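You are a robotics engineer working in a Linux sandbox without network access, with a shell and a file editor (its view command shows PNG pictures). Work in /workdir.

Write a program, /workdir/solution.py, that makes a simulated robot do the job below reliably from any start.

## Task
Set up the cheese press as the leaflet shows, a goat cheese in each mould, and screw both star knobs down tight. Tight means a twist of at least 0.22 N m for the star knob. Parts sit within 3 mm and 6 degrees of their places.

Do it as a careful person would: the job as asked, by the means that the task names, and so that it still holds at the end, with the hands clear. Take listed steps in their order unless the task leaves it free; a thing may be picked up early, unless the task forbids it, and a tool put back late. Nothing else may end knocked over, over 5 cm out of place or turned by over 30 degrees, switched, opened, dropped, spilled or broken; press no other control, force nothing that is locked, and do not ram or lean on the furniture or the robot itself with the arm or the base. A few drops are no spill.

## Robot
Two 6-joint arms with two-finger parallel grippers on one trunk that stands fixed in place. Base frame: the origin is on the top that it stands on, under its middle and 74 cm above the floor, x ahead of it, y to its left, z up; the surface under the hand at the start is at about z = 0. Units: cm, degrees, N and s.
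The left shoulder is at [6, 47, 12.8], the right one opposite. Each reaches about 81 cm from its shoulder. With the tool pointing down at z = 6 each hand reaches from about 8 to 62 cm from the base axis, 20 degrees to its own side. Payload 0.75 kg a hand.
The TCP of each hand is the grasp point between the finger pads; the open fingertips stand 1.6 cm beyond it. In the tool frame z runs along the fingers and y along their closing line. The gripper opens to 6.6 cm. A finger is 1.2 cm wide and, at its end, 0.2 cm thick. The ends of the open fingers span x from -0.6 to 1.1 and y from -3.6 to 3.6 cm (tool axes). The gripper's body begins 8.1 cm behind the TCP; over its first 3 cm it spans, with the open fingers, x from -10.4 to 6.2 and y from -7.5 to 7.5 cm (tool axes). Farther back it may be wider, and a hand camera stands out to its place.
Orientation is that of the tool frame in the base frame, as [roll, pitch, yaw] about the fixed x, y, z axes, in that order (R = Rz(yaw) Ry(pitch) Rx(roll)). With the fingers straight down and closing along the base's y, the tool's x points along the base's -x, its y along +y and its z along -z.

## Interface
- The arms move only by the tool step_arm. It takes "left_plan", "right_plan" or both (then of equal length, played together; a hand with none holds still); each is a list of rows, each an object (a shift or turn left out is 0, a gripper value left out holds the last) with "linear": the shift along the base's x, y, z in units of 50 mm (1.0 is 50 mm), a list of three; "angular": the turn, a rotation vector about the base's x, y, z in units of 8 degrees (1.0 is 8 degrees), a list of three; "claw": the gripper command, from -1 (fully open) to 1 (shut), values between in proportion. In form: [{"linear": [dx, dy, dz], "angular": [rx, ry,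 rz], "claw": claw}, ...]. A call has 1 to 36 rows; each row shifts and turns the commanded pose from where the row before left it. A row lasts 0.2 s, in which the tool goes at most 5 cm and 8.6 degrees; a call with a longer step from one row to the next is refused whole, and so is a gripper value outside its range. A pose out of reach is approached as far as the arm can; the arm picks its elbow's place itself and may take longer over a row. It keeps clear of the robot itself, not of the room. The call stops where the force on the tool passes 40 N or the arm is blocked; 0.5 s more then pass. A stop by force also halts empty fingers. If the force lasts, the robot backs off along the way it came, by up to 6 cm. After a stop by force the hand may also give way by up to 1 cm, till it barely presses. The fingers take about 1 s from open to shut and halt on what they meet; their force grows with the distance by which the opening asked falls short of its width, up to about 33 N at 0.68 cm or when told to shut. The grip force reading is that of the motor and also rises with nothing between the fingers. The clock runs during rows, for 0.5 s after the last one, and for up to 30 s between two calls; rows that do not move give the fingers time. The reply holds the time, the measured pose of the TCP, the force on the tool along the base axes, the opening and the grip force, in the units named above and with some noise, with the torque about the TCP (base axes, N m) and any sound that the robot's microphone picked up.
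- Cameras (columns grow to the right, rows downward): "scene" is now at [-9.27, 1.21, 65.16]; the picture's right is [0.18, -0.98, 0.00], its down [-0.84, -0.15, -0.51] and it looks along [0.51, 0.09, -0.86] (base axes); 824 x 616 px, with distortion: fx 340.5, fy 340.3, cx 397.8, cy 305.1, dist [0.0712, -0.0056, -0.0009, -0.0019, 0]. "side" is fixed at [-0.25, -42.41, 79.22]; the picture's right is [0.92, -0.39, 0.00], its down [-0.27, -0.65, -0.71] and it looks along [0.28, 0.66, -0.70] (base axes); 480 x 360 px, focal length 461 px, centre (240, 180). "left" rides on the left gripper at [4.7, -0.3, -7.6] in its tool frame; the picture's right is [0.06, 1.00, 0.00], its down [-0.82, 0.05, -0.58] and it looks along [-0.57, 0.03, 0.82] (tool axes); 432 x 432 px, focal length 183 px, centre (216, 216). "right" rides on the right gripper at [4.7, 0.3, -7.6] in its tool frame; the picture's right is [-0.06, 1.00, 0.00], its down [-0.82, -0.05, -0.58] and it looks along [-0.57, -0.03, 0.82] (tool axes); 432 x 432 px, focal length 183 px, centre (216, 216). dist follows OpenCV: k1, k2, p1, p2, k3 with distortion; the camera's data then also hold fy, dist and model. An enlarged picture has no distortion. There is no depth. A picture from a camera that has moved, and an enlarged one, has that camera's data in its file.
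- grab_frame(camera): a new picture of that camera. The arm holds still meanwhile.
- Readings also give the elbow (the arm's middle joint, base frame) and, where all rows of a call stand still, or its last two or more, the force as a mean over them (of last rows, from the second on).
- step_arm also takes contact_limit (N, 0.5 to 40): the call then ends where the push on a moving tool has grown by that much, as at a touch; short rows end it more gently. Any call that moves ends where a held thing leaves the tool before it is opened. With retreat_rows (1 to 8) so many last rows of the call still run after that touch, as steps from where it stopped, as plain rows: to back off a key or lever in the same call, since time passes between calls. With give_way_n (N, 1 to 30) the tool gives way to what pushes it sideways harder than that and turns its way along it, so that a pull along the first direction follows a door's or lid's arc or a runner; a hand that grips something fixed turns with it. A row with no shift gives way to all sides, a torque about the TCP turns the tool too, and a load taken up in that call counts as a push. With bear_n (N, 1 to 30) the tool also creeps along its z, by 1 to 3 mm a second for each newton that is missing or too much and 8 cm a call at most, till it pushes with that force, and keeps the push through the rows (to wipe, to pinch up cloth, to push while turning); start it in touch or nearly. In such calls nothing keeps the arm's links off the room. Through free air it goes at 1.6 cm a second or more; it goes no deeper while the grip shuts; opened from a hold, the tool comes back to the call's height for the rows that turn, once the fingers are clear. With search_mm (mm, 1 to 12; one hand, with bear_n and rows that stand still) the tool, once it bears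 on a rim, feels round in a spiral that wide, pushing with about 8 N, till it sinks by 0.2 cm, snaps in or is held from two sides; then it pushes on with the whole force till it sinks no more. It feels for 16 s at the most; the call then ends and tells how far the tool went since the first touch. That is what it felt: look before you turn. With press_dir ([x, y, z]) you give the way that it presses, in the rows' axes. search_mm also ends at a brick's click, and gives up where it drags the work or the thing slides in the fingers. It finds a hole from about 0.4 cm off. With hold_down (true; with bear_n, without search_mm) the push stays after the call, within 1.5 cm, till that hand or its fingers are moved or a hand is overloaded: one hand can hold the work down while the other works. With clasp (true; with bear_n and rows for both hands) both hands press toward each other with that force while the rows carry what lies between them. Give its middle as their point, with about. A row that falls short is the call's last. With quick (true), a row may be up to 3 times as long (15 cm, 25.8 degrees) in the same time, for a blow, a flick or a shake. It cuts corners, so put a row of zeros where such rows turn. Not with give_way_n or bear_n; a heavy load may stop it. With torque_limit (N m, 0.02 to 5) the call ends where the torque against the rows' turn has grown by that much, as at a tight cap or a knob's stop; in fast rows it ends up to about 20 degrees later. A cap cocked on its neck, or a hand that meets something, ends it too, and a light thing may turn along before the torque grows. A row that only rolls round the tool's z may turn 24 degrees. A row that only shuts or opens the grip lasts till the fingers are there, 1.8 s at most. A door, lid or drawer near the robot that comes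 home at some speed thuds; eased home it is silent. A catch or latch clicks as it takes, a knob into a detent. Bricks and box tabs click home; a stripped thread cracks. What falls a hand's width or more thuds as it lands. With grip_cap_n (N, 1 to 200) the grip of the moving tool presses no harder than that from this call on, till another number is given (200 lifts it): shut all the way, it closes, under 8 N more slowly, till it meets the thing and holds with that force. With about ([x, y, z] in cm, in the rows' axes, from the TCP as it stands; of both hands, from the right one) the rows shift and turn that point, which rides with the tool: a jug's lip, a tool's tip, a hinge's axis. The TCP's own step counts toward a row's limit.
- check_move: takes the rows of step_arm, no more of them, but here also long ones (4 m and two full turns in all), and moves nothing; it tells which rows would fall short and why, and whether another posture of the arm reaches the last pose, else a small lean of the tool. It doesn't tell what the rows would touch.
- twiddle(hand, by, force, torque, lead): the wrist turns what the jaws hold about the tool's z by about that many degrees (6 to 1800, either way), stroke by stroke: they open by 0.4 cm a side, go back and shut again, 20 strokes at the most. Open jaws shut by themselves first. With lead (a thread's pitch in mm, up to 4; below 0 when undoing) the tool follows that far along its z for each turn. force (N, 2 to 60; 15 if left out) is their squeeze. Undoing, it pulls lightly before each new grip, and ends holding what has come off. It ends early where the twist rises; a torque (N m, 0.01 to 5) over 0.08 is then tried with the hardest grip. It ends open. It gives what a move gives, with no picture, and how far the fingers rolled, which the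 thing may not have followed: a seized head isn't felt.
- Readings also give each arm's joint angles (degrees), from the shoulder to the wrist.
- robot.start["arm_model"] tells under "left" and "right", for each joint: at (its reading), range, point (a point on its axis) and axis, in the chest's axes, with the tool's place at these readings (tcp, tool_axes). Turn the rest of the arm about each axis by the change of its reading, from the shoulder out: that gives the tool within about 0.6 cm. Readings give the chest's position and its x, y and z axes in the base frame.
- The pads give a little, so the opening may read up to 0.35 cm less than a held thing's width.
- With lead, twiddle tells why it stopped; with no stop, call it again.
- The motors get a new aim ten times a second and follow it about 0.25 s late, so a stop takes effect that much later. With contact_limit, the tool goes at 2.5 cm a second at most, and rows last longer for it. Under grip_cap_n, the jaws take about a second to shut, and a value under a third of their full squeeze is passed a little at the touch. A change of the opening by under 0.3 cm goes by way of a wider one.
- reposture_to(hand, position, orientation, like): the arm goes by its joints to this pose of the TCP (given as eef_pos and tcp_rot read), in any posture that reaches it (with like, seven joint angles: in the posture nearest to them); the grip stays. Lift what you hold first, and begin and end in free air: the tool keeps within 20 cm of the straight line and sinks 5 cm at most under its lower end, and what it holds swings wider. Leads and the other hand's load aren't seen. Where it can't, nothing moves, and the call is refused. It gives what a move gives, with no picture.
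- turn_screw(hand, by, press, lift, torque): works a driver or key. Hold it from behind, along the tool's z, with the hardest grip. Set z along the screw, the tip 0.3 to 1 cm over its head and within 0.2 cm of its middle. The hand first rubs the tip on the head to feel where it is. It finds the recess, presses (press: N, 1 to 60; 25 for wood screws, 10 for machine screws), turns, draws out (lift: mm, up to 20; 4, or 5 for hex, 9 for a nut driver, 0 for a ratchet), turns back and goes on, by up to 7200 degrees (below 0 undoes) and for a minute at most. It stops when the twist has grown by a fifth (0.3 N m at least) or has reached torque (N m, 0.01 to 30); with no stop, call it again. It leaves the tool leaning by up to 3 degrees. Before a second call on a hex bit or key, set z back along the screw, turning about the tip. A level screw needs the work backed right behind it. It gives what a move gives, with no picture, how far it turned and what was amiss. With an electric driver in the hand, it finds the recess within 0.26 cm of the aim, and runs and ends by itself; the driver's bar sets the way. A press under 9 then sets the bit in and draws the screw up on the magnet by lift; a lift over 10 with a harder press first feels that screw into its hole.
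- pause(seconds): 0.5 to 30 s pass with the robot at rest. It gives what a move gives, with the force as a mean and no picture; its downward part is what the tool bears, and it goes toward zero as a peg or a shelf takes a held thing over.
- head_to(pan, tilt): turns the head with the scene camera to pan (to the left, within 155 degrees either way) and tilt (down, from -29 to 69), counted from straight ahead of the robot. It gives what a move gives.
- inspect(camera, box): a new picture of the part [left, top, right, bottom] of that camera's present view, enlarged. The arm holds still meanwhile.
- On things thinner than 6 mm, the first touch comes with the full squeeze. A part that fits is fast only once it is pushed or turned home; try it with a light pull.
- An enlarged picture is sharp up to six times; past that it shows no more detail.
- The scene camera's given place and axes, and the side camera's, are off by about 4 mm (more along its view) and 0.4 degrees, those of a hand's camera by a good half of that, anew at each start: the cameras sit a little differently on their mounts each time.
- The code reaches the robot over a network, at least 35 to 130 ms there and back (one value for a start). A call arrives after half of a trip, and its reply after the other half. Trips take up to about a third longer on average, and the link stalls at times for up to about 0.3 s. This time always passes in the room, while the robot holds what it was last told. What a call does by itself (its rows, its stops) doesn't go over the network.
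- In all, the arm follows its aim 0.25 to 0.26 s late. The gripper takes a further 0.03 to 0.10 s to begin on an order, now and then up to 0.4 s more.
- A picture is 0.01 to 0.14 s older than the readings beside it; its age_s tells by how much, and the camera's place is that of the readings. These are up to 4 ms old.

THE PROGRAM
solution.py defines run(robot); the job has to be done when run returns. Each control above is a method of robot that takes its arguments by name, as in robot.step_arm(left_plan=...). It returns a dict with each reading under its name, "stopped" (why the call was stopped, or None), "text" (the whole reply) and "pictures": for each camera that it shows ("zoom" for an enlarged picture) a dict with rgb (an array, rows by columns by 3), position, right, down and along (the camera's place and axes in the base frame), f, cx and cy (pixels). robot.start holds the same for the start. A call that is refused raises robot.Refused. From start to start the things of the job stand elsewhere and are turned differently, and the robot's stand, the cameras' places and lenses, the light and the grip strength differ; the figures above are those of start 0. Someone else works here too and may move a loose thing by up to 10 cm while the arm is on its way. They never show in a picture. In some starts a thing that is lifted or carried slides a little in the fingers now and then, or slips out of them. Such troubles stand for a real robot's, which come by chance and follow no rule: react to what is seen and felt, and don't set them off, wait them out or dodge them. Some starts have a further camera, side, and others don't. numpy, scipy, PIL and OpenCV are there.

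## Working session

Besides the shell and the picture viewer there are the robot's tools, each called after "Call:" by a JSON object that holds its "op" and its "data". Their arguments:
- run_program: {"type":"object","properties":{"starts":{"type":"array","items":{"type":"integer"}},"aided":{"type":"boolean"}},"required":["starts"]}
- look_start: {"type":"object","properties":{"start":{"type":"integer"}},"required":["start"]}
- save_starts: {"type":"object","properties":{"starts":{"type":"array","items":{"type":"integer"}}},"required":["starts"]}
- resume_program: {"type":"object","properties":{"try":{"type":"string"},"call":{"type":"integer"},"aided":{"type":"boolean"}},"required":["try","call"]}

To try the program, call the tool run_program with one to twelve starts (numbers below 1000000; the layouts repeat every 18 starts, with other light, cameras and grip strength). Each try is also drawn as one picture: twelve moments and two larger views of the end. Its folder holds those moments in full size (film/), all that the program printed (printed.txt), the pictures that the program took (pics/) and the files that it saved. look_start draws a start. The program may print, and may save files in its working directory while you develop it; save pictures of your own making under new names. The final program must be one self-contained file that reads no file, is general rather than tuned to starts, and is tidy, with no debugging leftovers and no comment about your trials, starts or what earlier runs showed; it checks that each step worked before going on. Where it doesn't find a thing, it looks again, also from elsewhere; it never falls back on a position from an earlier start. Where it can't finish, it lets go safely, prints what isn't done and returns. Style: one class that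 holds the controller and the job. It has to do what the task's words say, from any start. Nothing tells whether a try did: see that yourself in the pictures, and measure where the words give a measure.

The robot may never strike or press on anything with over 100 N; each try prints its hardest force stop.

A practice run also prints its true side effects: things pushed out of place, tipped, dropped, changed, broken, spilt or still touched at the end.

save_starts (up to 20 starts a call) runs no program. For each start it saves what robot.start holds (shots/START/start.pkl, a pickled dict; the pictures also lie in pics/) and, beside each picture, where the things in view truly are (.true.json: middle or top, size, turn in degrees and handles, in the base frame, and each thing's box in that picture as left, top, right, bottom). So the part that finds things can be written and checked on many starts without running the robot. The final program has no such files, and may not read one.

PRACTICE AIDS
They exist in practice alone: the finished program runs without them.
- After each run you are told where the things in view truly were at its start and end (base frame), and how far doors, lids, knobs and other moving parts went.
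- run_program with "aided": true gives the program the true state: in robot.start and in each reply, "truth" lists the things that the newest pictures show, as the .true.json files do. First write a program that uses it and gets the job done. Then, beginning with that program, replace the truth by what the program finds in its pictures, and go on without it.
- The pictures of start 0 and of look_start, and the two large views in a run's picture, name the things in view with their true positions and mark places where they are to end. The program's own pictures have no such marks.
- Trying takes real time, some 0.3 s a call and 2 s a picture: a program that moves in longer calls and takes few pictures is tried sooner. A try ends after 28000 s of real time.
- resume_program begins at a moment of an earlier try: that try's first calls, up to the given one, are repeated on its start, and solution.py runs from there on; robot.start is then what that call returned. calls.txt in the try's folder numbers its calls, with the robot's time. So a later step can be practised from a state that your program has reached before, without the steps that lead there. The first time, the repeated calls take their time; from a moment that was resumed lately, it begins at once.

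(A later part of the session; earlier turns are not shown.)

```bash
cd /workdir; sed -n 420,760p src/c_job.py
```

```text
    def calibrate(self, arm):
        """Learns from the open fingers where the camera sits, and from the parts below where the hand is."""
        self.set_gape(arm, OPEN)
        for place in OVERVIEWS[arm.name]:
            self.travel(arm, facing_down(place, -40 if arm.name == 'left' else 50))
            view, = self.hand_views(arm)
            fingers, trials = new_part('fingers', pose(turn=(90, 0, 0))), []
            for step in itertools.product((-0.4, 0.4), (-0.3, 0.3), (-0.4, 0.4)):
                view.T = shifted(arm.mount, step)
                view.T = inv(search([view], [fingers], [], (0.45, 0.35, 0.45, 0, 0, 0), np.zeros(3), leads=2)[0]) @ view.T
                fit([view], [(fingers, FIXED)], camera=spread(0.2, 0))
                trials.append((fingers.score, view.T))
            score, mount = max(trials, key=lambda trial: trial[0])
            self.log('mount', arm.name, gap(arm.mount, mount), round(score, 2))  # DBG
            if score > 0.7:
                arm.mount = mount
                self.look(arm)
            if arm.calibrated:
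                return
        raise Mishap(f'the {arm.name} camera does not show the fingers and the parts clearly')

    def look_in_hand(self, arm, aim=None):
        """Corrects the held part's place in the fingers. It gives the views, without what the hand and the part cover."""
        views = self.hand_views(arm, aim)
        for view in views:
            mask_hand(view, arm.opening)
        if not arm.held:
            return views
        best, doubt = None, spread((0.2, 0.05, 0.2), (0.7, 3, 0.5))
        if arm.held.kind == 'bar':
            # From the hand, a shift of the bar along its length can't be told from a slight tilt.
            doubt[:3, :3] = arm.grip[:3, :3].T @ np.diag((0.02, 0.05, 0.2)) ** 2 @ arm.grip[:3, :3]
        for reach in (None, (0.7, 0, 1.2, 0, 8, 0), (1.4, 0, 1.6, 0, 30, 0)):
            part = new_part(arm.held.kind, inv(arm.grip))
            if reach:
                part.T = search(views[:1], [part], [part], reach, np.array([PAD_X, 0, 1]), 2000, 4)[0] @ part.T
            fit(views, [(part, doubt)], [part])
            if not best or part.score > best.score + 0.08:
                best = part
            if reach and best.score > 0.6:
                break
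        self.log('    in hand', gap(inv(arm.grip), best.T), round(best.score, 2), round(best.shown))  # DBG
        self.draw(views, [best])  # DBG
        if best.score > 0.5:
            arm.grip = inv(best.T)
            arm.held.T = true_pose(arm) @ best.T
        if best.score < 0.6:
            self.step(arm, [{}] * 3)
        for view in views:
            cover(view, clouds_of([new_part(best.kind, inv(arm.grip))]))
        return views

    def place_camera(self, view, expected, marks, wide):
        """Fits the view's camera to the parts that it shows; gives the share of the outlines found, and the pose."""
        view.T, others = expected.T, self.standing()
        reach = (0, 0, 0, 8, 8, 8) if wide else (0.9, 0.9, 0.6, 0, 0, 0)
        view.T = inv(search([view], marks, others, reach, view.T[:3, 3], 4000 if wide else 800, 3)[0]) @ view.T
        fit([view], [(p, FIXED) for p in marks], others, expected.doubt, (7, 5, 4, 3)[not wide:], gap(expected.T, view.T))
        return share_found(marks), view.T

    def look(self, arm, focus=None, aim=None):
        """Looks with the hand's camera: corrects the hand's pose, the held part's and those of the parts near by."""
        views = self.look_in_hand(arm, aim)
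        expected, others = expect(arm, arm.mount), self.standing()
        view, marks = views[0], []
        view.T = expected.T
        for part in others:
            part.score = part.shown = 0.0
            near = norm(part.T[:3, 3] - view.T[:3, 3]) < 22 + 12 * np.abs(SHAPES[part.kind][0].rim).max()
            if part is not focus and part.state != 'stray' and near and len(outline(view, part, others).P) > 5:
                marks.append(part)
        firm = marks + [focus] * bool(focus and focus.state != 'stray')
        trials = [self.place_camera(view, expected, firm, not arm.calibrated)]
        if trials[0][0] < 0.45 and len(firm) > 2:
            trials.append(self.place_camera(view, expected, firm, arm.calibrated))
        camera = max(trials, key=lambda trial: trial[0])[1]
        for view in views:
            view.T = camera
        before = [(p, p.T) for p in marks + [focus] * bool(focus)]
        doubts = [(p, on_table(p.kind, {'loose': 0.12, 'set': 0.03, 'anchor': 0}[p.state])) for p in marks]
        if focus and focus.state == 'stray':
            doubts.append((focus, fit_freely(views, focus, others, 0.5)))
        elif focus:
            settle_on(views[:1], focus, others, 1.0 if focus.state == 'loose' else 0.2, 4)
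            doubts.append((focus, on_table(focus.kind, 0.3)))
        doubt = fit(views, doubts, others, expected.doubt, (4, 3, 2), gap(expected.T, camera))[0]
        trusted = share_found(firm) > (0.3 if arm.calibrated else 0.5) or bool(focus and focus.score > 0.7)
        self.log('   look' if trusted else '   NOLOOK', arm.name, gap(expected.T @ inv(arm.mount), views[0].T @ inv(arm.mount)), [round(t[0], 2) for t in trials], *[gap(T, p.T) for p, T in before if p is focus], ' '.join('%s%s:%.2f' % ('*' * (p is focus), p.kind[:3], p.score) for p, _ in before[::-1] if p.shown > 10))  # DBG
        self.draw(views, [p for p, _ in before])  # DBG
        for part, T in before:
            if not trusted or part.score < 0.45 or (part is not focus and norm((T - camera)[:2, 3]) > 16):
                part.T = T
        if trusted:
            learn(arm, expected, views[0].T, doubt)
            arm.calibrated = True
        if arm.held:
            arm.held.T = true_pose(arm) @ inv(arm.grip)
        return views

    def hover(self, place):
        """Takes a hand over a place, where it has an easy way and a free and new view; gives its arm, or None."""
        ways = []
        for arm, turn, lean in itertools.product(self.arms, range(-90, 91, 30), (0, 20, 35)):
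            x, y, _ = place - arm.shoulder
            tool = facing_down(place, np.degrees(np.arctan2(y, x)) + turn) @ pose(turn=(0, -lean, 0)) @ pose((0, 0, -7))
            rise = lifts(put(tool, hand_points(OPEN))[None], self.obstacles(), 1.5)[0]
            tool = shifted(tool, (0, 0, rise))
            sight = np.linspace(put(tool, LENS), place, 5)[3:4]
            hidden = sum(hides(p, sight, put(tool, LENS), margin)[0] for p in self.standing() for margin in (0.4, 1))
            ways.append((strain(arm, tool, 2) + rise / 3 + (lean / 20) ** 2 + 2 * hidden + self.tried(tool), arm, tool))
        for cost, arm, tool in sorted(ways, key=lambda way: way[0]):
            if cost < 99 and posture_at(arm, tool) is not None:
                self.tries.append(tool)
                self.ready(arm)
                self.set_gape(arm, OPEN)
                self.travel(arm, tool)
                return arm
        return None

    def examine(self, arm, part):
        """Tells from a close look whether a stray part sits in an open slot, stands on the table or lies otherwise."""
        views = self.look(arm, part, put(part.T, (0, 0, 0.7 * height(part.kind))))
        if part.kind in REVERSIBLE and part.T[2, 2] < 0:
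            part.T = overturned(part)
        others = [p for p in self.standing() if p is not part]
        marks = [(p, FIXED) for p in others if p.shown and p.score > 0.5]
        ground = new_part(part.kind, upright(part.T, part.T[:3, 3]))
        stand(ground, others)
        places = [(slot, seat_of(slot)) for slot in self.open_slots() if slot.kind == part.kind and part.kind != 'knob']
        for slot, seat in places + [(None, ground.T)]:
            if norm((part.T - seat)[:3, 3]) > 1.6 or tilt_of(part.T) > 30:
                continue
            trials = [new_part(part.kind, T) for T in (seat, upright(part.T, (*part.T[:2, 3], seat[2, 3])))]
            for trial in trials:
                fit([Record(**vars(view)) for view in views], [(trial, on_table(part.kind, 0.15))] + marks,
                    others + [trial], spread(0.2, 0.3), (5, 4, 3, 2))
            trial = max(trials, key=lambda p: p.score)
            shallow = slot and slot.mouth < 0.7
            share = 0.85 if shallow else 0.5 if slot else 0.7
            self.log('  examine', part.kind, bool(slot), 'free %.2f dz %.2f tilt %.1f' % (part.score, part.T[2, 3] - seat[2, 3], tilt_of(part.T)), 'seated %.2f' % trial.score, (trial.T - seat)[:2, 3])  # DBG
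            perched = shallow and part.T[2, 3] > seat[2, 3] + 0.3
            if trial.score > share * max(part.score, 0.6) and norm((trial.T - seat)[:2, 3]) < 0.6 and not perched:
                part.T, part.state = trial.T, 'set' if slot else 'loose'
                if slot:
                    slot.part = part
                return
        if part.score < 0.45:
            self.forget(part)
            self.ghosts.append(middle_of(part))
            raise Mishap(f'the {part.kind} is not where it was expected')
        part.checked = True

    def seek_at(self, kind, place, hint=None):
        """Looks from above a place, with a hand, for missing parts of a kind; the hint is what the head saw there."""
        arm = self.hover(place)
        self.forget(hint)
        if arm:
            views = self.look(arm)
            mask_fixtures(views[0], self.fixtures)
            views[0].free *= silhouette(views[0], [TABLE[np.linalg.norm((TABLE - place)[..., :2], axis=2) < 22]])
            self.find_standing(views, [] if hint else [kind])
            self.find_lying(views, kind, [hint.T] if hint else [])

    def seek(self, kind):
        """Looks for a part that is missing or was only glimpsed: where that was, in the open slots, and all around."""
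        for hint in self.glimpsed(kind):
            self.seek_at(kind, middle_of(hint), hint)
            if self.missing()[kind]:
                self.ghosts.append(middle_of(hint))
        for slot in self.open_slots():
            if self.missing()[kind]:
                self.seek_at(kind, put(seat_of(slot), (0, 0, height(kind))))
        if self.missing()[kind]:
            for arm in self.arms:
                self.park(arm)
            self.find_lying(self.head_views(OUTER_AIMS), kind)
        for place in np.array(SEARCH_PLACES, float):
            if self.missing()[kind]:
                self.seek_at(kind, place)
        for part in self.glimpsed(kind):
            arm = self.hover(middle_of(part))
            if arm:
                self.examine(arm, part)
        if self.missing()[kind] or self.glimpsed(kind):
            self.vain_searches.append(kind)
            raise Mishap(f'a {kind} is not to be found')

    # ------------------------------------------------------------ choosing a way

    def tried(self, tool):
        """The cost of taking up a pose again that has been tried before."""
        return 3 * sum(norm(gap(earlier, tool) / (3, 3, 3, 6, 6, 6)) < 1 for earlier in self.tries)

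    def stance(self, arm, kind, T, grip, rises, but):
        """The cost and the pose of the best way to face a part at T with this grip; the hand must also reach above it.

        With no kind, T is a spot that the shut fingers touch.
        """
        level = 0 if kind in SYMMETRY else np.degrees(np.arctan2(T[2, 1], T[2, 0]))
        facings = [T @ pose(turn=(0, 0, level + a)) for a in range(0, 360, SYMMETRY.get(kind, 15))]
        facings = [F for F in facings if tilt_of(F @ grip) > 130 and abs((F @ grip)[2, 1]) < 0.45]
        tools = [F @ grip for F in facings]
        costs = np.array([strain(arm, tool, rises[-1]) + (max(148 - tilt_of(tool), 0) / 9) ** 2 for tool in tools])
        near = [p for p in self.obstacles(but) if beside(p, T[:3, 3])[0].min() < 24]
        if (costs < 99).any():
            hand = hand_points(gape_for(kind) if kind else 0)
            points = np.array([put(tool, hand) for tool in tools]) + (0, 0, rises[0])
            room = clearances(points, near)
            costs += (np.maximum(2 - room, 0) ** 2).sum(0) + 99 * (room.min(0) < 0.28) + 99 * (points[..., 2].min(1) < 0)
            costs += [self.tried(tool) for tool in tools]
        for k in np.argsort(costs):
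            if costs[k] < 99:
                postures = [posture_at(arm, shifted(tools[k], (0, 0, z))) for z in rises]
                if all(q is not None for q in postures) and not lifts(forearm(arm, postures[0])[None], near, 0.3)[0]:
                    return costs[k], facings[k]
        return np.inf, T

    def stance_at(self, arm, slot, grip):
        """The cost and the pose of the best way to set a part that is held with this grip into the slot."""
        seat, kind = seat_of(slot), slot.kind
        tip = np.eye(4) if slot.on else tipped(kind, grip)
        but = [p for p in self.parts if p.kind == kind and p.state == 'stray' and not arm.held]
        but += [slot.on.part] if slot.on and kind == 'cheese' else []
        cost, facing = self.stance(arm, kind, seat, tip @ grip, (drop_for(slot, grip), slot.mouth + 3.5), but)
        if slot.on and kind == 'knob':
            return np.inf if askew(grip) else cost, pose(seat[:3, 3], (0, 0, straight_yaw(arm, seat[:3, 3]) + 0.8 * SWEEP))
        return cost, facing @ tip

    def choose(self, parts, slot):
        """The easiest way to bring one of the parts to the slot."""
        best = Record(cost=np.inf)
        poses = [(p, p.T) for p in parts] + [(p, overturned(p)) for p in parts if p.kind in REVERSIBLE and tilt_of(p.T) > 60]
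        grips = grips_for(slot.kind, not slot.on, max(tilt_of(p.T) for p in parts))
        for arm, (cost, grip) in itertools.product(self.arms, grips):
            if cost < best.cost:
                cost += self.stance_at(arm, slot, grip)[0]
            for part, T in poses:
                if cost < best.cost:
                    more, facing = self.stance(arm, part.kind, T, grip, (0, height(part.kind) / 2 + 4), [part])
                    if cost + more < best.cost:
                        best = Record(cost=cost + more, arm=arm, slot=slot, part=part, facing=facing, grip=grip)
        return best

    def free_spots(self, kind, arms, near):
        """Slots on the bare table: first those with much room, in easy reach of these arms and near a place."""
        length, width = SHAPES[kind][0].half or (0, SHAPES[kind][0].r)
        turns = [pose(turn=(0, 0, yaw)) for yaw in range(0, 180, 30 if length else 180)]
        spine = np.outer(np.linspace(-length, length, int(length) + 1), (1, 0, 0))
        places = TABLE[::6, ::6].reshape(-1, 3)
        points = places[:, None, None] + np.array([put(T, spine) for T in turns])
        room = np.min([beside(p, points)[0].min((0, 3)) for p in self.obstacles()], 0) - width
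        far = np.max([np.linalg.norm((places - arm.shoulder)[:, :2], axis=1) for arm in arms], 0)
        remote = 0.3 * np.maximum(far - 53, 0) + np.maximum(15 - np.linalg.norm(places, axis=1), 0)
        remote += 0.04 * np.linalg.norm((places - near)[:, :2], axis=1) + 0.5 * np.maximum(8 - places[:, 0], 0)
        costs = np.maximum(5 - room, 0) + 99 * (room < 1.2) + remote[:, None]
        for _ in range(10):
            k, turn = np.unravel_index(costs.argmin(), costs.shape)
            if costs[k, turn] < 99:
                yield new_slot(kind, None, shifted(turns[turn], places[k]), 0, 0.03)
            costs[np.linalg.norm(places - places[k], axis=1) < 4] = 99

    def plan(self, slot):
        """The next move toward filling a slot: straight there, or to a free spot from where the way is easier."""
        for state in ('stray', 'loose'):
            parts = [p for p in self.parts if p.kind == slot.kind and p.state == state]
            if parts:
                break
        best = self.choose(parts, slot)
        handicap = 2 if state == 'loose' and slot.kind not in LONG else 8
        for spot in self.free_spots(slot.kind, self.arms, parts[0].T[:3, 3]) if best.cost > handicap + 3 else ():
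            way = self.choose(parts, spot)
            if way.cost + handicap < best.cost:
                way.cost = max(way.cost, self.choose([new_part(slot.kind, spot.T)], slot).cost) + handicap
                best = min(best, way, key=lambda way: way.cost)
            if best.cost < handicap + 3:
                break
        best.cost < np.inf and self.log('plan', slot.kind, state, best.arm.name, 'cost %.1f' % best.cost, best.facing[:2, 3], 'yaw %.0f' % yaw_of(best.facing), best.grip[:3, 2], '' if best.slot.on else best.slot.T[:2, 3])  # DBG
        return best

    def way_out(self, part):
        """The arm, its pose on a part's back and the shift that bring the part to where it has more room, a long one flat."""
        on_edge, others = part.kind in LONG and abs(part.T[2, 2]) < 0.5, self.obstacles([part])
        spot = pose(back_of(part))
        touches = [(lean / 15 + 3 * off, pose((-off, 0, 0), (0, 180 - lean, 0)) @ pose((-PAD_X, 0, -TIP)))
                   for lean in (0, 15, 30, 42) for off in (0, 0.8)[:1 + (part.kind == 'collar')]]
        ways = []
        for arm, (cost, touch) in itertools.product(self.arms, touches):
            more, facing = self.stance(arm, None, spot, touch, (0, 5), [part])
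            ways.append((cost ** 2 + more, arm, facing @ touch))
        cost, arm, tool = min(ways, key=lambda way: way[0])
        steps = np.array([[put(pose(turn=(0, 0, angle)), (far, 0, 0))] for far in (0, 1.5, 3, 4.5, 6) for angle in range(0, 360, 30)])
        costs = 0.2 * np.linalg.norm(steps[:, 0], axis=1) + 99 * on_edge * (np.abs(steps[:, 0] @ part.T[:3, 2]) < 4)
        for share, weight in ((0.3, 0.5), (0.65, 0.5), (1, 2)):
            room = clearances(put(part.T, part_points(part.kind)) + share * steps, others)
            costs += weight * (np.maximum(2.5 - room, 0) ** 2).sum(0)
            costs += 99 * (clearances(put(tool, hand_points(0)) + share * steps, others).min(0) < 0.28)
        step = steps[costs.argmin(), 0]
        if cost == np.inf or lowest(part) > BASE_TOP + 1 or not step.any():
            raise Mishap(f'the {part.kind} can be neither gripped nor slid free')
        self.log('way out', part.kind, arm.name, 'cost %.1f' % cost, spot[:3, 3], step, tool[:3, 2])  # DBG
        return arm, tool, step

    # ------------------------------------------------------------ handling

    def pick(self, arm, part, grip):
        kind, rise, expected, axis = part.kind, rise_for(part, grip), middle_of(part), part.T[:3, 2]
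        self.tries.append(part.T @ grip)
        self.travel(arm, shifted(part.T @ grip, (0, 0, rise + 3)))
        self.set_gape(arm, gape_for(kind))
        for z, aim in ((rise + 3, None), (rise, expected)):
            self.steer(arm, shifted(part.T @ grip, (0, 0, z)), 0.7 if aim is None else 0.2)
            self.look(arm, part, aim)
            if part.score < (0.7 if kind in LONG and part.state == 'loose' else 0.5) or norm(middle_of(part) - expected) > 0.9:
                part.state, part.checked = 'stray', False
                self.tries.pop()
                raise Mishap(f'the {kind} is not where it was')
            if part.T[:3, 2] @ axis < 0:
                raise Mishap(f'the {kind} lies the other way round')
        part.T, part.state, part.checked = shifted(part.T, (0, 0, max(-lowest(part), 0))), 'stray', False
        self.steer(arm, shifted(part.T @ grip, (0, 0, rise)), 0.08)
        if self.lower(arm, part.T @ grip, 0.6) > 0.3:
            raise Mishap(f'the fingers did not get down beside the {kind}')
        self.steer(arm, part.T @ grip, 0.1)
        off = put(inv(part.T @ grip), true_pose(arm)[:3, 3])
        if not self.grab(arm, kind, SQUEEZE[kind]):
            raise Mishap(f'the fingers did not close on the {kind}')
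        self.tries.pop()
        self.ghosts, self.vain_searches, self.dead_ends = [], [], 0
        arm.held, arm.grip, part.state = part, grip @ pose(off * (1, 0, 1)), 'held'
        self.rise(arm, 2.5)
        self.look_in_hand(arm, middle_of(part))

    def sink(self, arm, goal, pace):
        """Lowers the held part to a pose. It gives the height that its foot has left, also where it gave in the fingers."""
        self.lower(arm, goal @ arm.grip, pace)
        self.look_in_hand(arm, middle_of(arm.held))
        solid = SHAPES[arm.held.kind][0]
        foot = np.c_[solid.rim * (1, bool(solid.r)), np.zeros(len(solid.rim))]
        return (put(arm.held.T, foot) - put(goal, foot))[:, 2].max()

    def line_up(self, arm, slot, turn, grip):
```

```bash
cd /workdir; sed -n 760,1061p src/c_job.py
```

```text
    def line_up(self, arm, slot, turn, grip):
        """Looks at a slot from just above it; at a rod from a little aside, so that the held part doesn't hide its top."""
        kind, on_rod = slot.kind, slot.on and slot.kind in ON_ROD
        place = over_seat(slot, turn, slot.mouth + 2) @ pose((2, 0, 0)) if on_rod else over_seat(slot, turn, slot.mouth + 3.3)
        self.steer(arm, place @ arm.grip, 0.4 if on_rod else 0.2 if kind in LONG else 0.12)
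        self.look(arm, aim=None if kind in LONG else put(seat_of(slot), (0, 0, slot.mouth + (0 if on_rod else 1.5))))
        if not slot.on:
            return
        if norm(gap(grip, arm.grip)[3:]) > 7 or (kind == 'knob' and askew(arm.grip)):
            raise Mishap(f'the {kind} has turned in the fingers')
        if kind in LONG:
            self.look_from_head(arm)
            self.steer(arm, over_seat(slot, turn, slot.mouth + 0.7) @ arm.grip, 0.15)
            self.look_from_head(arm)
        elif share_found(self.press_parts()) < 0.35:
            raise Mishap('the press is not where it was')
        elif on_rod:
            self.steer(arm, over_seat(slot, turn, slot.mouth + 1.4) @ arm.grip, 0.3)

    def put_down(self, arm, slot):
        """Brings the held part over the slot and lowers it in; a knob stays over its rod.

        A part that is held up at the mouth is lined up anew. Further in, as at the end of a rod's thread, it first hops.
        """
        kind, grip, level = slot.kind, arm.grip, slot.mouth
        cost, facing = self.stance_at(arm, slot, grip)
        if cost == np.inf:
            raise Mishap(f'there is no room to set the {kind} down')
        turn = inv(seat_of(slot)) @ facing
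        self.travel(arm, over_seat(slot, turn, slot.mouth + 3.5) @ arm.grip)
        self.look(arm)
        for k, offer in enumerate(OFFERS):
            if level == slot.mouth:
                self.line_up(arm, slot, turn, grip)
            if slot.on and kind == 'knob':
                return
            self.steer(arm, over_seat(slot, turn, level + 0.35, offer) @ arm.grip, 0.05 if level == slot.mouth else 0.08)
            z, pace, left = level + 1.6, 0.25, 0
            while left <= 0.33 and z > drop_for(slot, arm.grip) + 0.15:
                z = max(z - 2.4, drop_for(slot, arm.grip))
                left, pace = self.sink(arm, over_seat(slot, turn, z, offer), pace), 0.6
                self.log('  sunk' if left <= 0.33 else '  BLOCKED', kind, offer, 'z %.1f left %.2f' % (z, left))  # DBG
            level = z + left
            if left <= 0.33 or not slot.on or level < min(slot.mouth - 0.5, drop_for(slot, arm.grip) + 0.9):
                return
            if level > slot.mouth - 0.5 or k % 3 == 2:
                self.rise(arm, 2.2 + max(slot.mouth - level, 0))
                level = slot.mouth
        raise Mishap(f'the {kind} did not go into its place')

    def release(self, arm, slot):
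        """Lets go of the held part in a slot, and checks that it sits there."""
        part, seat = arm.held, seat_of(slot)
        arm.held, part.state, part.checked = None, 'stray', False
        self.set_gape(arm, gape_for(part.kind))
        if tilt_of(part.T) < 60:
            part.T = upright(part.T, (*part.T[:2, 3], seat[2, 3]))
        top = seat[2, 3] + max(height(part.kind), slot.mouth)
        self.rise(arm, top + 2.8 - fingertips(true_pose(arm), part.kind)[:, 2].min())
        self.examine(arm, part)
        if part.state == 'stray':
            raise Mishap(f'the {part.kind} does not sit in its place')

    def lay_aside(self, arm):
        """Sets the held part on a free spot of the table."""
        spots = self.free_spots(arm.held.kind, [arm], arm.held.T[:3, 3])
        ways = [(*self.stance_at(arm, spot, arm.grip), spot) for spot in spots]
        if not ways:
            raise Mishap(f'there is no room to set the {arm.held.kind} down')
        _, (_, facing, spot) = min(enumerate(ways), key=lambda pair: pair[1][0] + 0.3 * pair[0])
        self.log('lay aside', spot.kind, spot.T[:2, 3], ['%.1f' % way[0] for way in ways])  # DBG
        try:
            self.put_down(arm, spot)
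        except Mishap:
            self.tries.append(facing @ arm.grip)
            raise
        self.release(arm, spot)

    def slide_free(self, part):
        """Presses the shut fingertips on a part that is hemmed in or on edge, and draws it free."""
        arm, tool, step = self.way_out(part)
        self.ready(arm)
        self.set_gape(arm, 0)
        self.travel(arm, shifted(tool, (0, 0, 5)))
        before = middle_of(part)
        self.look(arm, part)
        if part.score > 0.5:
            tool = shifted(tool, middle_of(part) - before + (0, 0, 0.3))
            self.steer(arm, shifted(tool, (0, 0, 3)), 0.15)
            if self.lower(arm, tool, 0.6) < 0.6:
                self.step(arm, [{}] * 6 + [{'linear': (step / 5 / 14).tolist()}] * 14, bear_n=4, press_dir=[0, 0, -1])
            self.log('  slid', true_pose(arm)[:3, 3] - tool[:3, 3], self.robot.last[arm.name + '_contact_force'])  # DBG
            self.rise(arm, 5)
        self.forget(part)
        self.survey()

    def carry(self, way):
        """Takes a part to a slot or a free spot; a knob is started on its thread."""
        self.ready(way.arm)
        way.part.T = way.facing
        self.pick(way.arm, way.part, way.grip)
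        self.trouble(way)  # DBG
        self.put_down(way.arm, way.slot)
        if way.slot.on and way.slot.kind == 'knob':
            self.start_thread(way.arm, way.slot)
        else:
            self.release(way.arm, way.slot)

    def make_room(self, kind):
        """Helps with a part that no hand can take: by a second look, by clearing a neighbour away or by drawing it free."""
        part = min((p for p in self.parts if p.kind == kind and p.state != 'set'), key=lambda p: p.state != 'stray')
        part.checked = False
        self.dead_ends += 1
        if kind not in LONG:
            if self.dead_ends % 2:
                raise Mishap(f'no {kind} can be brought to its place')
            near = {beside(part, p.T[:3, 3])[0].min(): p for p in self.parts if p.state == 'loose' and p.kind in GRIPS}
            for other in (near[far] for far in sorted(near) if far < 5.5 and near[far] is not part):
                for spot in itertools.islice(self.free_spots(other.kind, self.arms, other.T[:3, 3]), 3):
                    way = self.choose([other], spot)
                    if way.cost < 8:
                        self.log('clear', other.kind, other.T[:2, 3], spot.T[:2, 3])  # DBG
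                        self.carry(way)
                        self.dead_ends = 1
                        return
        self.slide_free(part)

    def fill(self, slot):
        """Does the next move toward filling the slot."""
        if self.glimpsed(slot.kind) or self.missing()[slot.kind]:
            self.seek(slot.kind)
            return
        if slot.kind in ON_ROD:
            self.track_press(self.press_views(ROD_TOP))
        way = self.plan(slot)
        if way.cost == np.inf:
            self.make_room(slot.kind)
            return
        self.carry(way)
        if way.slot.on and slot.kind == 'bar':
            self.survey()

    # ------------------------------------------------------------ the knobs

    def roll(self, arm, end, pace=23, **options):
        """Rolls the wrist alone toward the end of its clockwise (1) or anticlockwise (-1) sweep; tells whether it went freely."""
        axis = chain(arm, arm.q + arm.lead - play_of(arm, arm.q)[1])[1][5]
        by = -np.sign(axis[2]) * end * SWEEP - arm.q[5]
        n = int(abs(by) / pace) + 1
        before = true_pose(arm)  # DBG
        free = self.step(arm, [{'angular': (axis * by / n / 8).tolist()}] * min(n, 36), **options)
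        self.log('    roll', arm.name, 'by %.0f to %.1f' % (by, arm.q[5]), (true_pose(arm) - before)[:3, 3], true_pose(arm)[:3, 2], self.robot.last[arm.name + '_contact_force'], self.robot.last[arm.name + '_torque'], arm.opening)  # DBG
        return free

    def knob_grip(self, arm, knob):
        """The hand's pose on the knob that is nearest to its present one."""
        facing = yaw_of(true_pose(arm) @ inv(grip_of('knob', 0)))
        return pose(knob.T[:3, 3], (0, 0, facing + wrap(yaw_of(knob.T) - facing, 60))) @ grip_of('knob', 0)

    def screw(self, arm, slot, knob, pace):
        """Turns the knob in the fingers by one sweep of the wrist, or till it is tight; tells whether it went freely."""
        start, yaw = arm.q[5], yaw_of(knob.T)
        free = self.roll(arm, 1, pace, torque_limit=TIGHT)
        angle = abs(arm.q[5] - start)
        slot.turns += angle / 360
        slot.T[2, 3] = ROD_TOP - min(slot.turns, 7) * PITCH
        knob.T = pose((*knob.T[:2, 3], slot.T[2, 3]), (0, 0, yaw - angle))
        return free

    def take_knob(self, arm, slot):
        """Grips a knob on its rod."""
        self.steer(arm, self.knob_grip(arm, slot.part), 0.1)
        if not self.grab(arm, 'knob', 33):
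            if arm.opening < 2:
                self.forget(slot.part)
                slot.part, slot.turns, slot.stops, slot.T[2, 3] = None, 0.0, 0, ROD_TOP
            raise Mishap('the fingers did not close on the knob')

    def wind_back(self, arm, knob):
        """Opens the fingers around a knob, rolls back for the next sweep and looks where the knob is."""
        self.set_gape(arm, gape_for('knob'))
        self.roll(arm, -0.8)
        self.look(arm, knob, middle_of(knob))

    def find_thread(self, arm, slot):
        """Touches the rod with the held knob at place after place, till it sinks in and stays down as it is turned."""
        knob, heights, rim = arm.held, [], ROD_TOP + 0.2
        facing = upright(knob.T, (*seat_of(slot)[:2, 3], 0))
        for far, angle in PROBES:
            goal = shifted(facing, put(pose(turn=(0, 0, yaw_of(facing) + angle)), (far, 0, rim))) @ arm.grip
            self.steer(arm, shifted(goal, (0, 0, 0.4)), 0.05)
            self.lower(arm, shifted(goal, (0, 0, -0.7)), 0.2)
            heights.append(knob.T[2, 3])
            self.log('  probe', arm.name, far, angle, put(inv(facing), knob.T[:3, 3]) - (0, 0, ROD_TOP), 'rim %.2f' % (rim - ROD_TOP))  # DBG
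            if len(heights) > 1 and heights[-1] < rim - 0.17:
                free = self.roll(arm, 1, 12, torque_limit=TIGHT)
                self.look_in_hand(arm, middle_of(knob))
                self.log('  turned', free, 'depth %.2f' % (rim - knob.T[2, 3]))  # DBG
                if free and knob.T[2, 3] < rim - 0.2:
                    return
                self.roll(arm, -1)
            rim = np.median(heights[-3:])
            self.rise(arm, rim + 0.4 - knob.T[2, 3])
        raise Mishap('the knob does not take the thread')

    def start_thread(self, arm, slot):
        """Screws the held knob on till the thread holds it."""
        knob = arm.held
        self.find_thread(arm, slot)
        knob.T = upright(knob.T, seat_of(slot)[:3, 3] - (0, 0, PITCH))
        arm.held, knob.state, slot.part, slot.turns = None, 'set', knob, 1.8 * SWEEP / 360
        self.wind_back(arm, knob)
        self.take_knob(arm, slot)
        self.screw(arm, slot, knob, 23)
        self.wind_back(arm, knob)
        self.rise(arm, 3)

    def tighten(self):
        """Screws both knobs down by turns. Each hand holds its knob while the other turns, so the press stays put."""
        pairs = list(zip(self.arms, sorted(self.slots[-2:], key=lambda slot: -seat_of(slot)[1, 3])))
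        for arm, slot in pairs:
            knob = slot.part
            facing = pose(knob.T[:3, 3], (0, 0, straight_yaw(arm, knob.T[:3, 3]) + 0.8 * SWEEP))
            self.travel(arm, shifted(facing @ grip_of('knob', 0), (0, 0, 3)))
            self.wind_back(arm, knob)
            self.steer(arm, shifted(self.knob_grip(arm, knob), (0, 0, 2)), 0.1)
        while any(slot.stops < 2 for _, slot in pairs):
            self.checkpoint('tighten')  # DBG
            for arm, slot in pairs:
                self.take_knob(arm, slot)
            for arm, slot in pairs:
                if slot.stops < 2:
                    free = self.screw(arm, slot, slot.part, 3 if slot.stops else 12 if slot.turns > 4.7 else 23)
                    slot.stops = 0 if free or slot.turns < 5 else slot.stops + 1
                    self.log('  knob', arm.name, 'turns %.2f' % slot.turns, slot.stops)  # DBG
                    if slot.turns > 12 or not (free or slot.stops):
                        raise Mishap('a knob does not come tight')
            for arm, _ in pairs:
                self.set_gape(arm, gape_for('knob'))
            for arm, slot in pairs:
                if any(slot.stops < 2 for _, slot in pairs):
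                    self.wind_back(arm, slot.part)

    # ------------------------------------------------------------ the whole

    def get_clear(self):
        """Lets go of what is gripped but not carried, and lifts the hands straight off their work."""
        self.note(self.robot.pause(seconds=2))
        for arm in self.arms:
            if arm.shut and not arm.held:
                self.set_gape(arm, arm.opening + 1.4)
        for arm in self.arms:
            if norm(true_pose(arm)[:3, 3] - PARK[arm.name]) > 4:
                self.rise(arm, np.clip(ROD_TOP + 5 - true_pose(arm)[2, 3], 3, 7))

    def advance(self, troubled):
        """Does the next piece of the job; after a mishap, it first empties the hands and takes stock."""
        if troubled:
            self.withdraw()
        if not self.parts:
            self.find_press()
        elif troubled:
            self.survey()
        self.checkpoint((self.open_slots() or [Record(kind='tighten')])[0].kind)  # DBG
        if self.open_slots():
            self.fill(self.open_slots()[0])
        else:
            self.tighten()

    def withdraw(self):
        """Sets down what a hand still holds, and takes both hands clear."""
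        self.get_clear()
        for arm in self.arms:
            if arm.held:
                self.lay_aside(arm)
        for arm in self.arms:
            self.park(arm)

    def attempt(self, action, *arguments):
        """Tells whether an action went through without a mishap."""
        try:
            action(*arguments)
        except (Mishap, self.robot.Refused) as mishap:
            self.log('MISHAP', mishap)  # DBG
            print(f'Trouble: {mishap}.')
            return False
        return True

    def work(self):
        fewest, idle, fine = np.inf, 0, True
        while self.left_to_do() and idle < PATIENCE:
            fine = self.attempt(self.advance, not fine)
            idle = 0 if len(self.left_to_do()) < fewest else idle + 1
            fewest = min(fewest, len(self.left_to_do()))
        if not any(self.attempt(self.withdraw) for _ in range(3)):
            print('Not done: the hands are not clear.')
        for item in self.left_to_do():
            print(f'Not done: {item}.')


def run(robot):
    CheesePress(robot).work()
```

```bash
cd /workdir; for s in 131 133; do echo == $s; grep -v " steer \| lower " runs/027_start$s/log.txt | cut -c1-170 | sed -n '/DROP/,$p' | grep -v "in hand" | head -80; done
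```

```text
== 131
  35   50 DROP knob [28.82 13.89 16.14]
  37   52 MISHAP the knob has slipped out of the fingers
Trouble: the knob has slipped out of the fingers.
  44   68    press [ 0.12 -0.09  0.    0.    0.   -0.5 ] [-0.    0.    0.   -0.    0.01  0.  ] 0.97 0.82
  44   68 survey {} bas(19.3,1.6):0.82 pla(33.2,-1.2):0.99 bar(45.7,-1.9):0.98 boa(27.9,36.0):0.61 mou(16.5,25.5):0.91 mou(27.9,27.0):0.85 mou(35.3,22.6):0.81 che(27.9,36
  45   71 ======== checkpoint knob
  47   71    press [ 0.   -0.01  0.    0.    0.    0.04] [-0.    0.01  0.   -0.   -0.   -0.  ] 0.97 0.92
  47   71 plan knob loose left cost 4.9 [33.9  13.76] yaw -80 [ 0.34  0.   -0.94] [  8.5 -12.5]
  50   78    look left [-0.04  0.08  0.05  0.19 -0.01 -0.14] [0.75] [-0.02  0.03  0.    0.    0.    0.16] *kno:0.98 kno:0.15 col:0.96 col:0.73 spr:0.97 spr:0.94 mou:0.49 
  53   79    look left [ 0.02  0.04 -0.04 -0.11  0.08 -0.02] [0.71] [-0.   -0.03  0.    0.    0.    0.28] *kno:0.71 kno:0.16 col:0.90 col:0.71 spr:0.93 spr:0.86 mou:0.61 
  60   86   gripped knob 3.55 32.7
  65   93    look left [ 0.41  0.25 -0.58  0.9   0.33  0.23] [0.53] bar:0.53 bas:0.69
  69   95    look left [-0.01  0.02 -0.01  0.03 -0.01 -0.03] [0.4] bas:0.55
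  81  104   sunk knob (0, 0, 0) z 0.0 left -0.01
  85  107    look left [-0.01 -0.01  0.02 -0.05  0.04  0.03] [0.89] [-0.04 -0.03 -0.2  -0.39 -0.63  0.25] *kno:0.92 bas:0.91
  85  107   examine knob False free 0.92 dz -0.20 tilt 0.7 seated 0.93 [-0.11 -0.01]
  86  108 ======== checkpoint knob
  88  108    press [-0.06  0.03  0.    0.    0.   -0.1 ] [ 0.01 -0.01 -0.    0.   -0.01  0.  ] 0.97 0.75
  88  108 plan knob loose right cost 0.0 [  8.36 -12.51] yaw 60 [ 0.  0. -1.] 
  92  122 mount right [-0.23 -0.19  0.31  0.    0.    0.  ] 0.91
  93  122    look right [-0.43  0.67  0.07  1.23 -1.68 -2.2 ] [0.87] col:0.90 col:1.00 mou:0.69 boa:1.00 bar:0.99 pla:0.95 bas:0.87
  96  128    look right [-0.27 -0.14  0.1   0.15 -0.1  -0.06] [0.58] [-0.13 -0.44  0.    0.    0.   -0.36] *kno:0.95 kno:0.13 mou:0.64 mou:0.58 mou:0.52 boa:0.88 pla:0.83
  99  130    look right [-0.09  0.09 -0.03 -0.06 -0.09 -0.12] [0.59] [-0.07  0.08  0.    0.    0.   -0.27] *kno:0.83 kno:0.28 mou:0.88 mou:0.67 mou:0.57 boa:0.84 bar:0.35
 110  141   gripped knob 3.55 32.8
 114  145 DROP knob [ 14.7  -10.08  14.21]
 116  148 MISHAP the knob has slipped out of the fingers
Trouble: the knob has slipped out of the fingers.
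 122  159    press [ 0.05 -0.04  0.    0.    0.    0.07] [ 0.   -0.01  0.   -0.    0.01  0.01] 0.97 0.83
 127  159 survey {} bas(19.4,1.5):0.83 pla(33.2,-1.2):0.99 bar(45.7,-1.9):0.99 boa(27.9,36.0):0.56 mou(16.5,25.5):0.92 mou(27.9,27.0):0.86 mou(35.3,22.6):0.82 che(27.9,36
 128  162 ======== checkpoint knob
 130  162    press [ 0.   -0.02  0.    0.    0.    0.06] [-0.    0.    0.   -0.01 -0.    0.  ] 0.98 0.92
 130  162 plan knob loose right cost 0.0 [  0.22 -23.55] yaw 75 [ 0.  0. -1.] 
 133  172    look right [-0.06  0.27 -0.13 -0.1   0.18 -0.01] [0.48] [-0.26 -0.75  0.    0.    0.   -1.99] *kno:0.49 boa:0.82 bar:0.00 bas:0.83
 133  172 MISHAP the knob is not where it was
Trouble: the knob is not where it was.
 138  183    press [-0.    0.01  0.    0.    0.   -0.03] [ 0.   -0.   -0.   -0.    0.01  0.  ] 0.97 0.83
 138  183 survey {} bas(19.4,1.5):0.83 pla(33.2,-1.2):0.99 bar(45.7,-1.9):1.00 boa(27.9,36.0):0.62 mou(16.5,25.5):0.93 mou(27.8,27.0):0.86 mou(35.3,22.6):0.80 che(27.9,36
 139  186 ======== checkpoint knob
 142  194    NOLOOK right [ 0.03 -0.01  0.02  0.11 -0.01 -0.07] [0.07] 
 142  194    stray knob 0.88 [  0.18 -23.84   1.19] [-0.  0. -1.]
 146  200    look right [-0.02 -0.01 -0.01 -0.04 -0.07 -0.  ] [0.77] [-0.01 -0.05  0.01  0.03 -0.02  0.03] *kno:0.88 boa:0.82 bas:0.81
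 147  202 ======== checkpoint knob
 149  202    press [ 0.   -0.02  0.    0.    0.    0.03] [-0.    0.    0.   -0.01 -0.    0.  ] 0.98 0.92
 149  202 plan knob stray right cost 12.0 [  0.17 -23.89] yaw -105 [0.67 0.   0.74] [ 11.5 -20. ]
 152  211    look right [-0.    0.    0.07 -0.01  0.03  0.  ] [0.0] [ 0.03 -0.04 -0.04 -0.05  0.02  0.04] *kno:1.00
 155  212    look right [ 0.   -0.   -0.02  0.03 -0.01  0.  ] [0.0] [ 0.03  0.04  0.06 -0.    0.01 -0.  ] *kno:0.90
 162  219   gripped knob 3.55 33.1
 167  226    look right [ 0.14 -0.08 -0.09  0.12  0.11  0.22] [0.72] col:0.88 pla:0.62 bas:0.75
 170  227    look right [ 0.   -0.09 -0.1   0.12 -0.28  0.03] [0.72] col:0.89 pla:0.59 bas:0.82
 180  234   sunk knob (0, 0, 0) z 0.0 left -0.07
 184  237    look right [-0.01 -0.05 -0.08  0.11 -0.17 -0.02] [0.63] [ 0.34 -0.22 -0.02 -0.63 -0.28 12.96] *kno:0.10 col:0.93 bar:0.62 pla:0.58 bas:0.61
 184  237 MISHAP the knob is not where it was expected
Trouble: the knob is not where it was expected.
 189  248    press [-0.01  0.01  0.    0.    0.   -0.02] [ 0.   -0.01 -0.    0.    0.01  0.01] 0.97 0.82
 194  248    stray knob 0.73 [ 11.06 -20.08   1.17] [0.38 0.69 0.62]
 194  248 survey {} bas(19.3,1.5):0.82 pla(33.2,-1.2):0.99 bar(45.7,-1.9):0.99 boa(27.9,36.0):0.64 mou(16.5,25.4):0.90 mou(27.8,27.0):0.85 mou(35.2,22.6):0.82 che(27.9,36
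 195  259 ======== checkpoint knob
 198  266    look right [ 0.09 -0.03  0.1  -0.19 -0.12 -0.03] [0.71] mou:0.49 boa:0.93 pla:0.76 bas:0.90
 198  266    stray knob 0.56 [ 11.34 -19.45   1.88] [-0.35 -0.93  0.08]
 202  273    look right [ 0.04 -0.06  0.    0.09  0.02 -0.  ] [0.62] [ -0.27  -0.08   0.22 -10.25   0.28   1.9 ] *kno:0.52 mou:0.48 bas:0.86
 203  275 ======== checkpoint knob
 205  275    press [ 0.01 -0.01  0.    0.    0.    0.03] [-0.  0.  0.  0. -0. -0.] 0.97 0.92
 205  275 plan knob stray right cost 10.9 [ 11.5  -18.41] yaw 7 [-0.67  0.   -0.74] [  8.5 -11. ]
 208  280    look right [ 0.07  0.01  0.04  0.   -0.22 -0.05] [0.67] [ -0.19  -0.47  -0.47  -8.78 -42.73   5.77] *kno:0.46 boa:0.92 bar:0.40 pla:0.73 bas:0.67
 208  280 MISHAP the knob is not where it was
Trouble: the knob is not where it was.
 213  289    press [-0.01  0.01  0.    0.    0.   -0.03] [ 0.   -0.01  0.    0.    0.01  0.01] 0.97 0.81
 213  289 survey {} bas(19.3,1.5):0.81 pla(33.2,-1.2):0.99 bar(45.7,-1.9):0.98 boa(27.8,36.0):0.60 mou(16.5,25.4):0.92 mou(27.8,27.0):0.86 mou(35.2,22.6):0.82 che(27.9,36
 214  291 ======== checkpoint knob
 217  298    look right [-0.08  0.04  0.04 -0.08  0.27  0.  ] [0.84] col:0.97 bar:0.89 pla:0.84 bas:0.81
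 217  298    stray knob 0.69 [ 10.76 -20.04   1.65] [0.33 0.69 0.65]
 221  308    look right [ 0.11 -0.06 -0.03 -0.04 -0.1  -0.  ] [0.93] [ 0.28 -0.09  0.02 -0.87 -2.85 -1.95] *kno:0.68 bas:0.93
 222  310 ======== checkpoint knob
 224  310    press [ 0.01 -0.02  0.    0.    0.    0.05] [-0.   -0.    0.01 -0.01 -0.    0.  ] 0.98 0.91
 224  310 plan knob stray right cost 10.1 [ 10.64 -20.96] yaw 37 [ 0.67  0.   -0.74] [  8.5 -11. ]
 227  316    look right [ 0.01 -0.05  0.08  0.1   0.16  0.12] [0.79] [-0.17  0.05 -0.01  0.1   1.42  0.91] *kno:0.86 bar:0.89 pla:0.83 bas:0.73
 230  318    look right [-0.14 -0.02 -0.03  0.09  0.09  0.01] [0.75] [-0.17 -0.   -0.02  1.58  1.74  0.47] *kno:0.68 bar:0.80 pla:0.80 bas:0.72
 241  328   gripped knob 3.54 33.1
 246  332    look right [-0.09  0.16 -0.09  0.12 -0.02 -0.37] [0.56] kno:0.34 mou:0.73 mou:0.43 mou:0.68 boa:0.76 bas:0.58
 249  334    look right [-0.07 -0.02  0.06  0.14  0.11 -0.07] [0.59] kno:0.20 mou:0.76 mou:0.54 boa:0.41 bas:0.60
== 133
```

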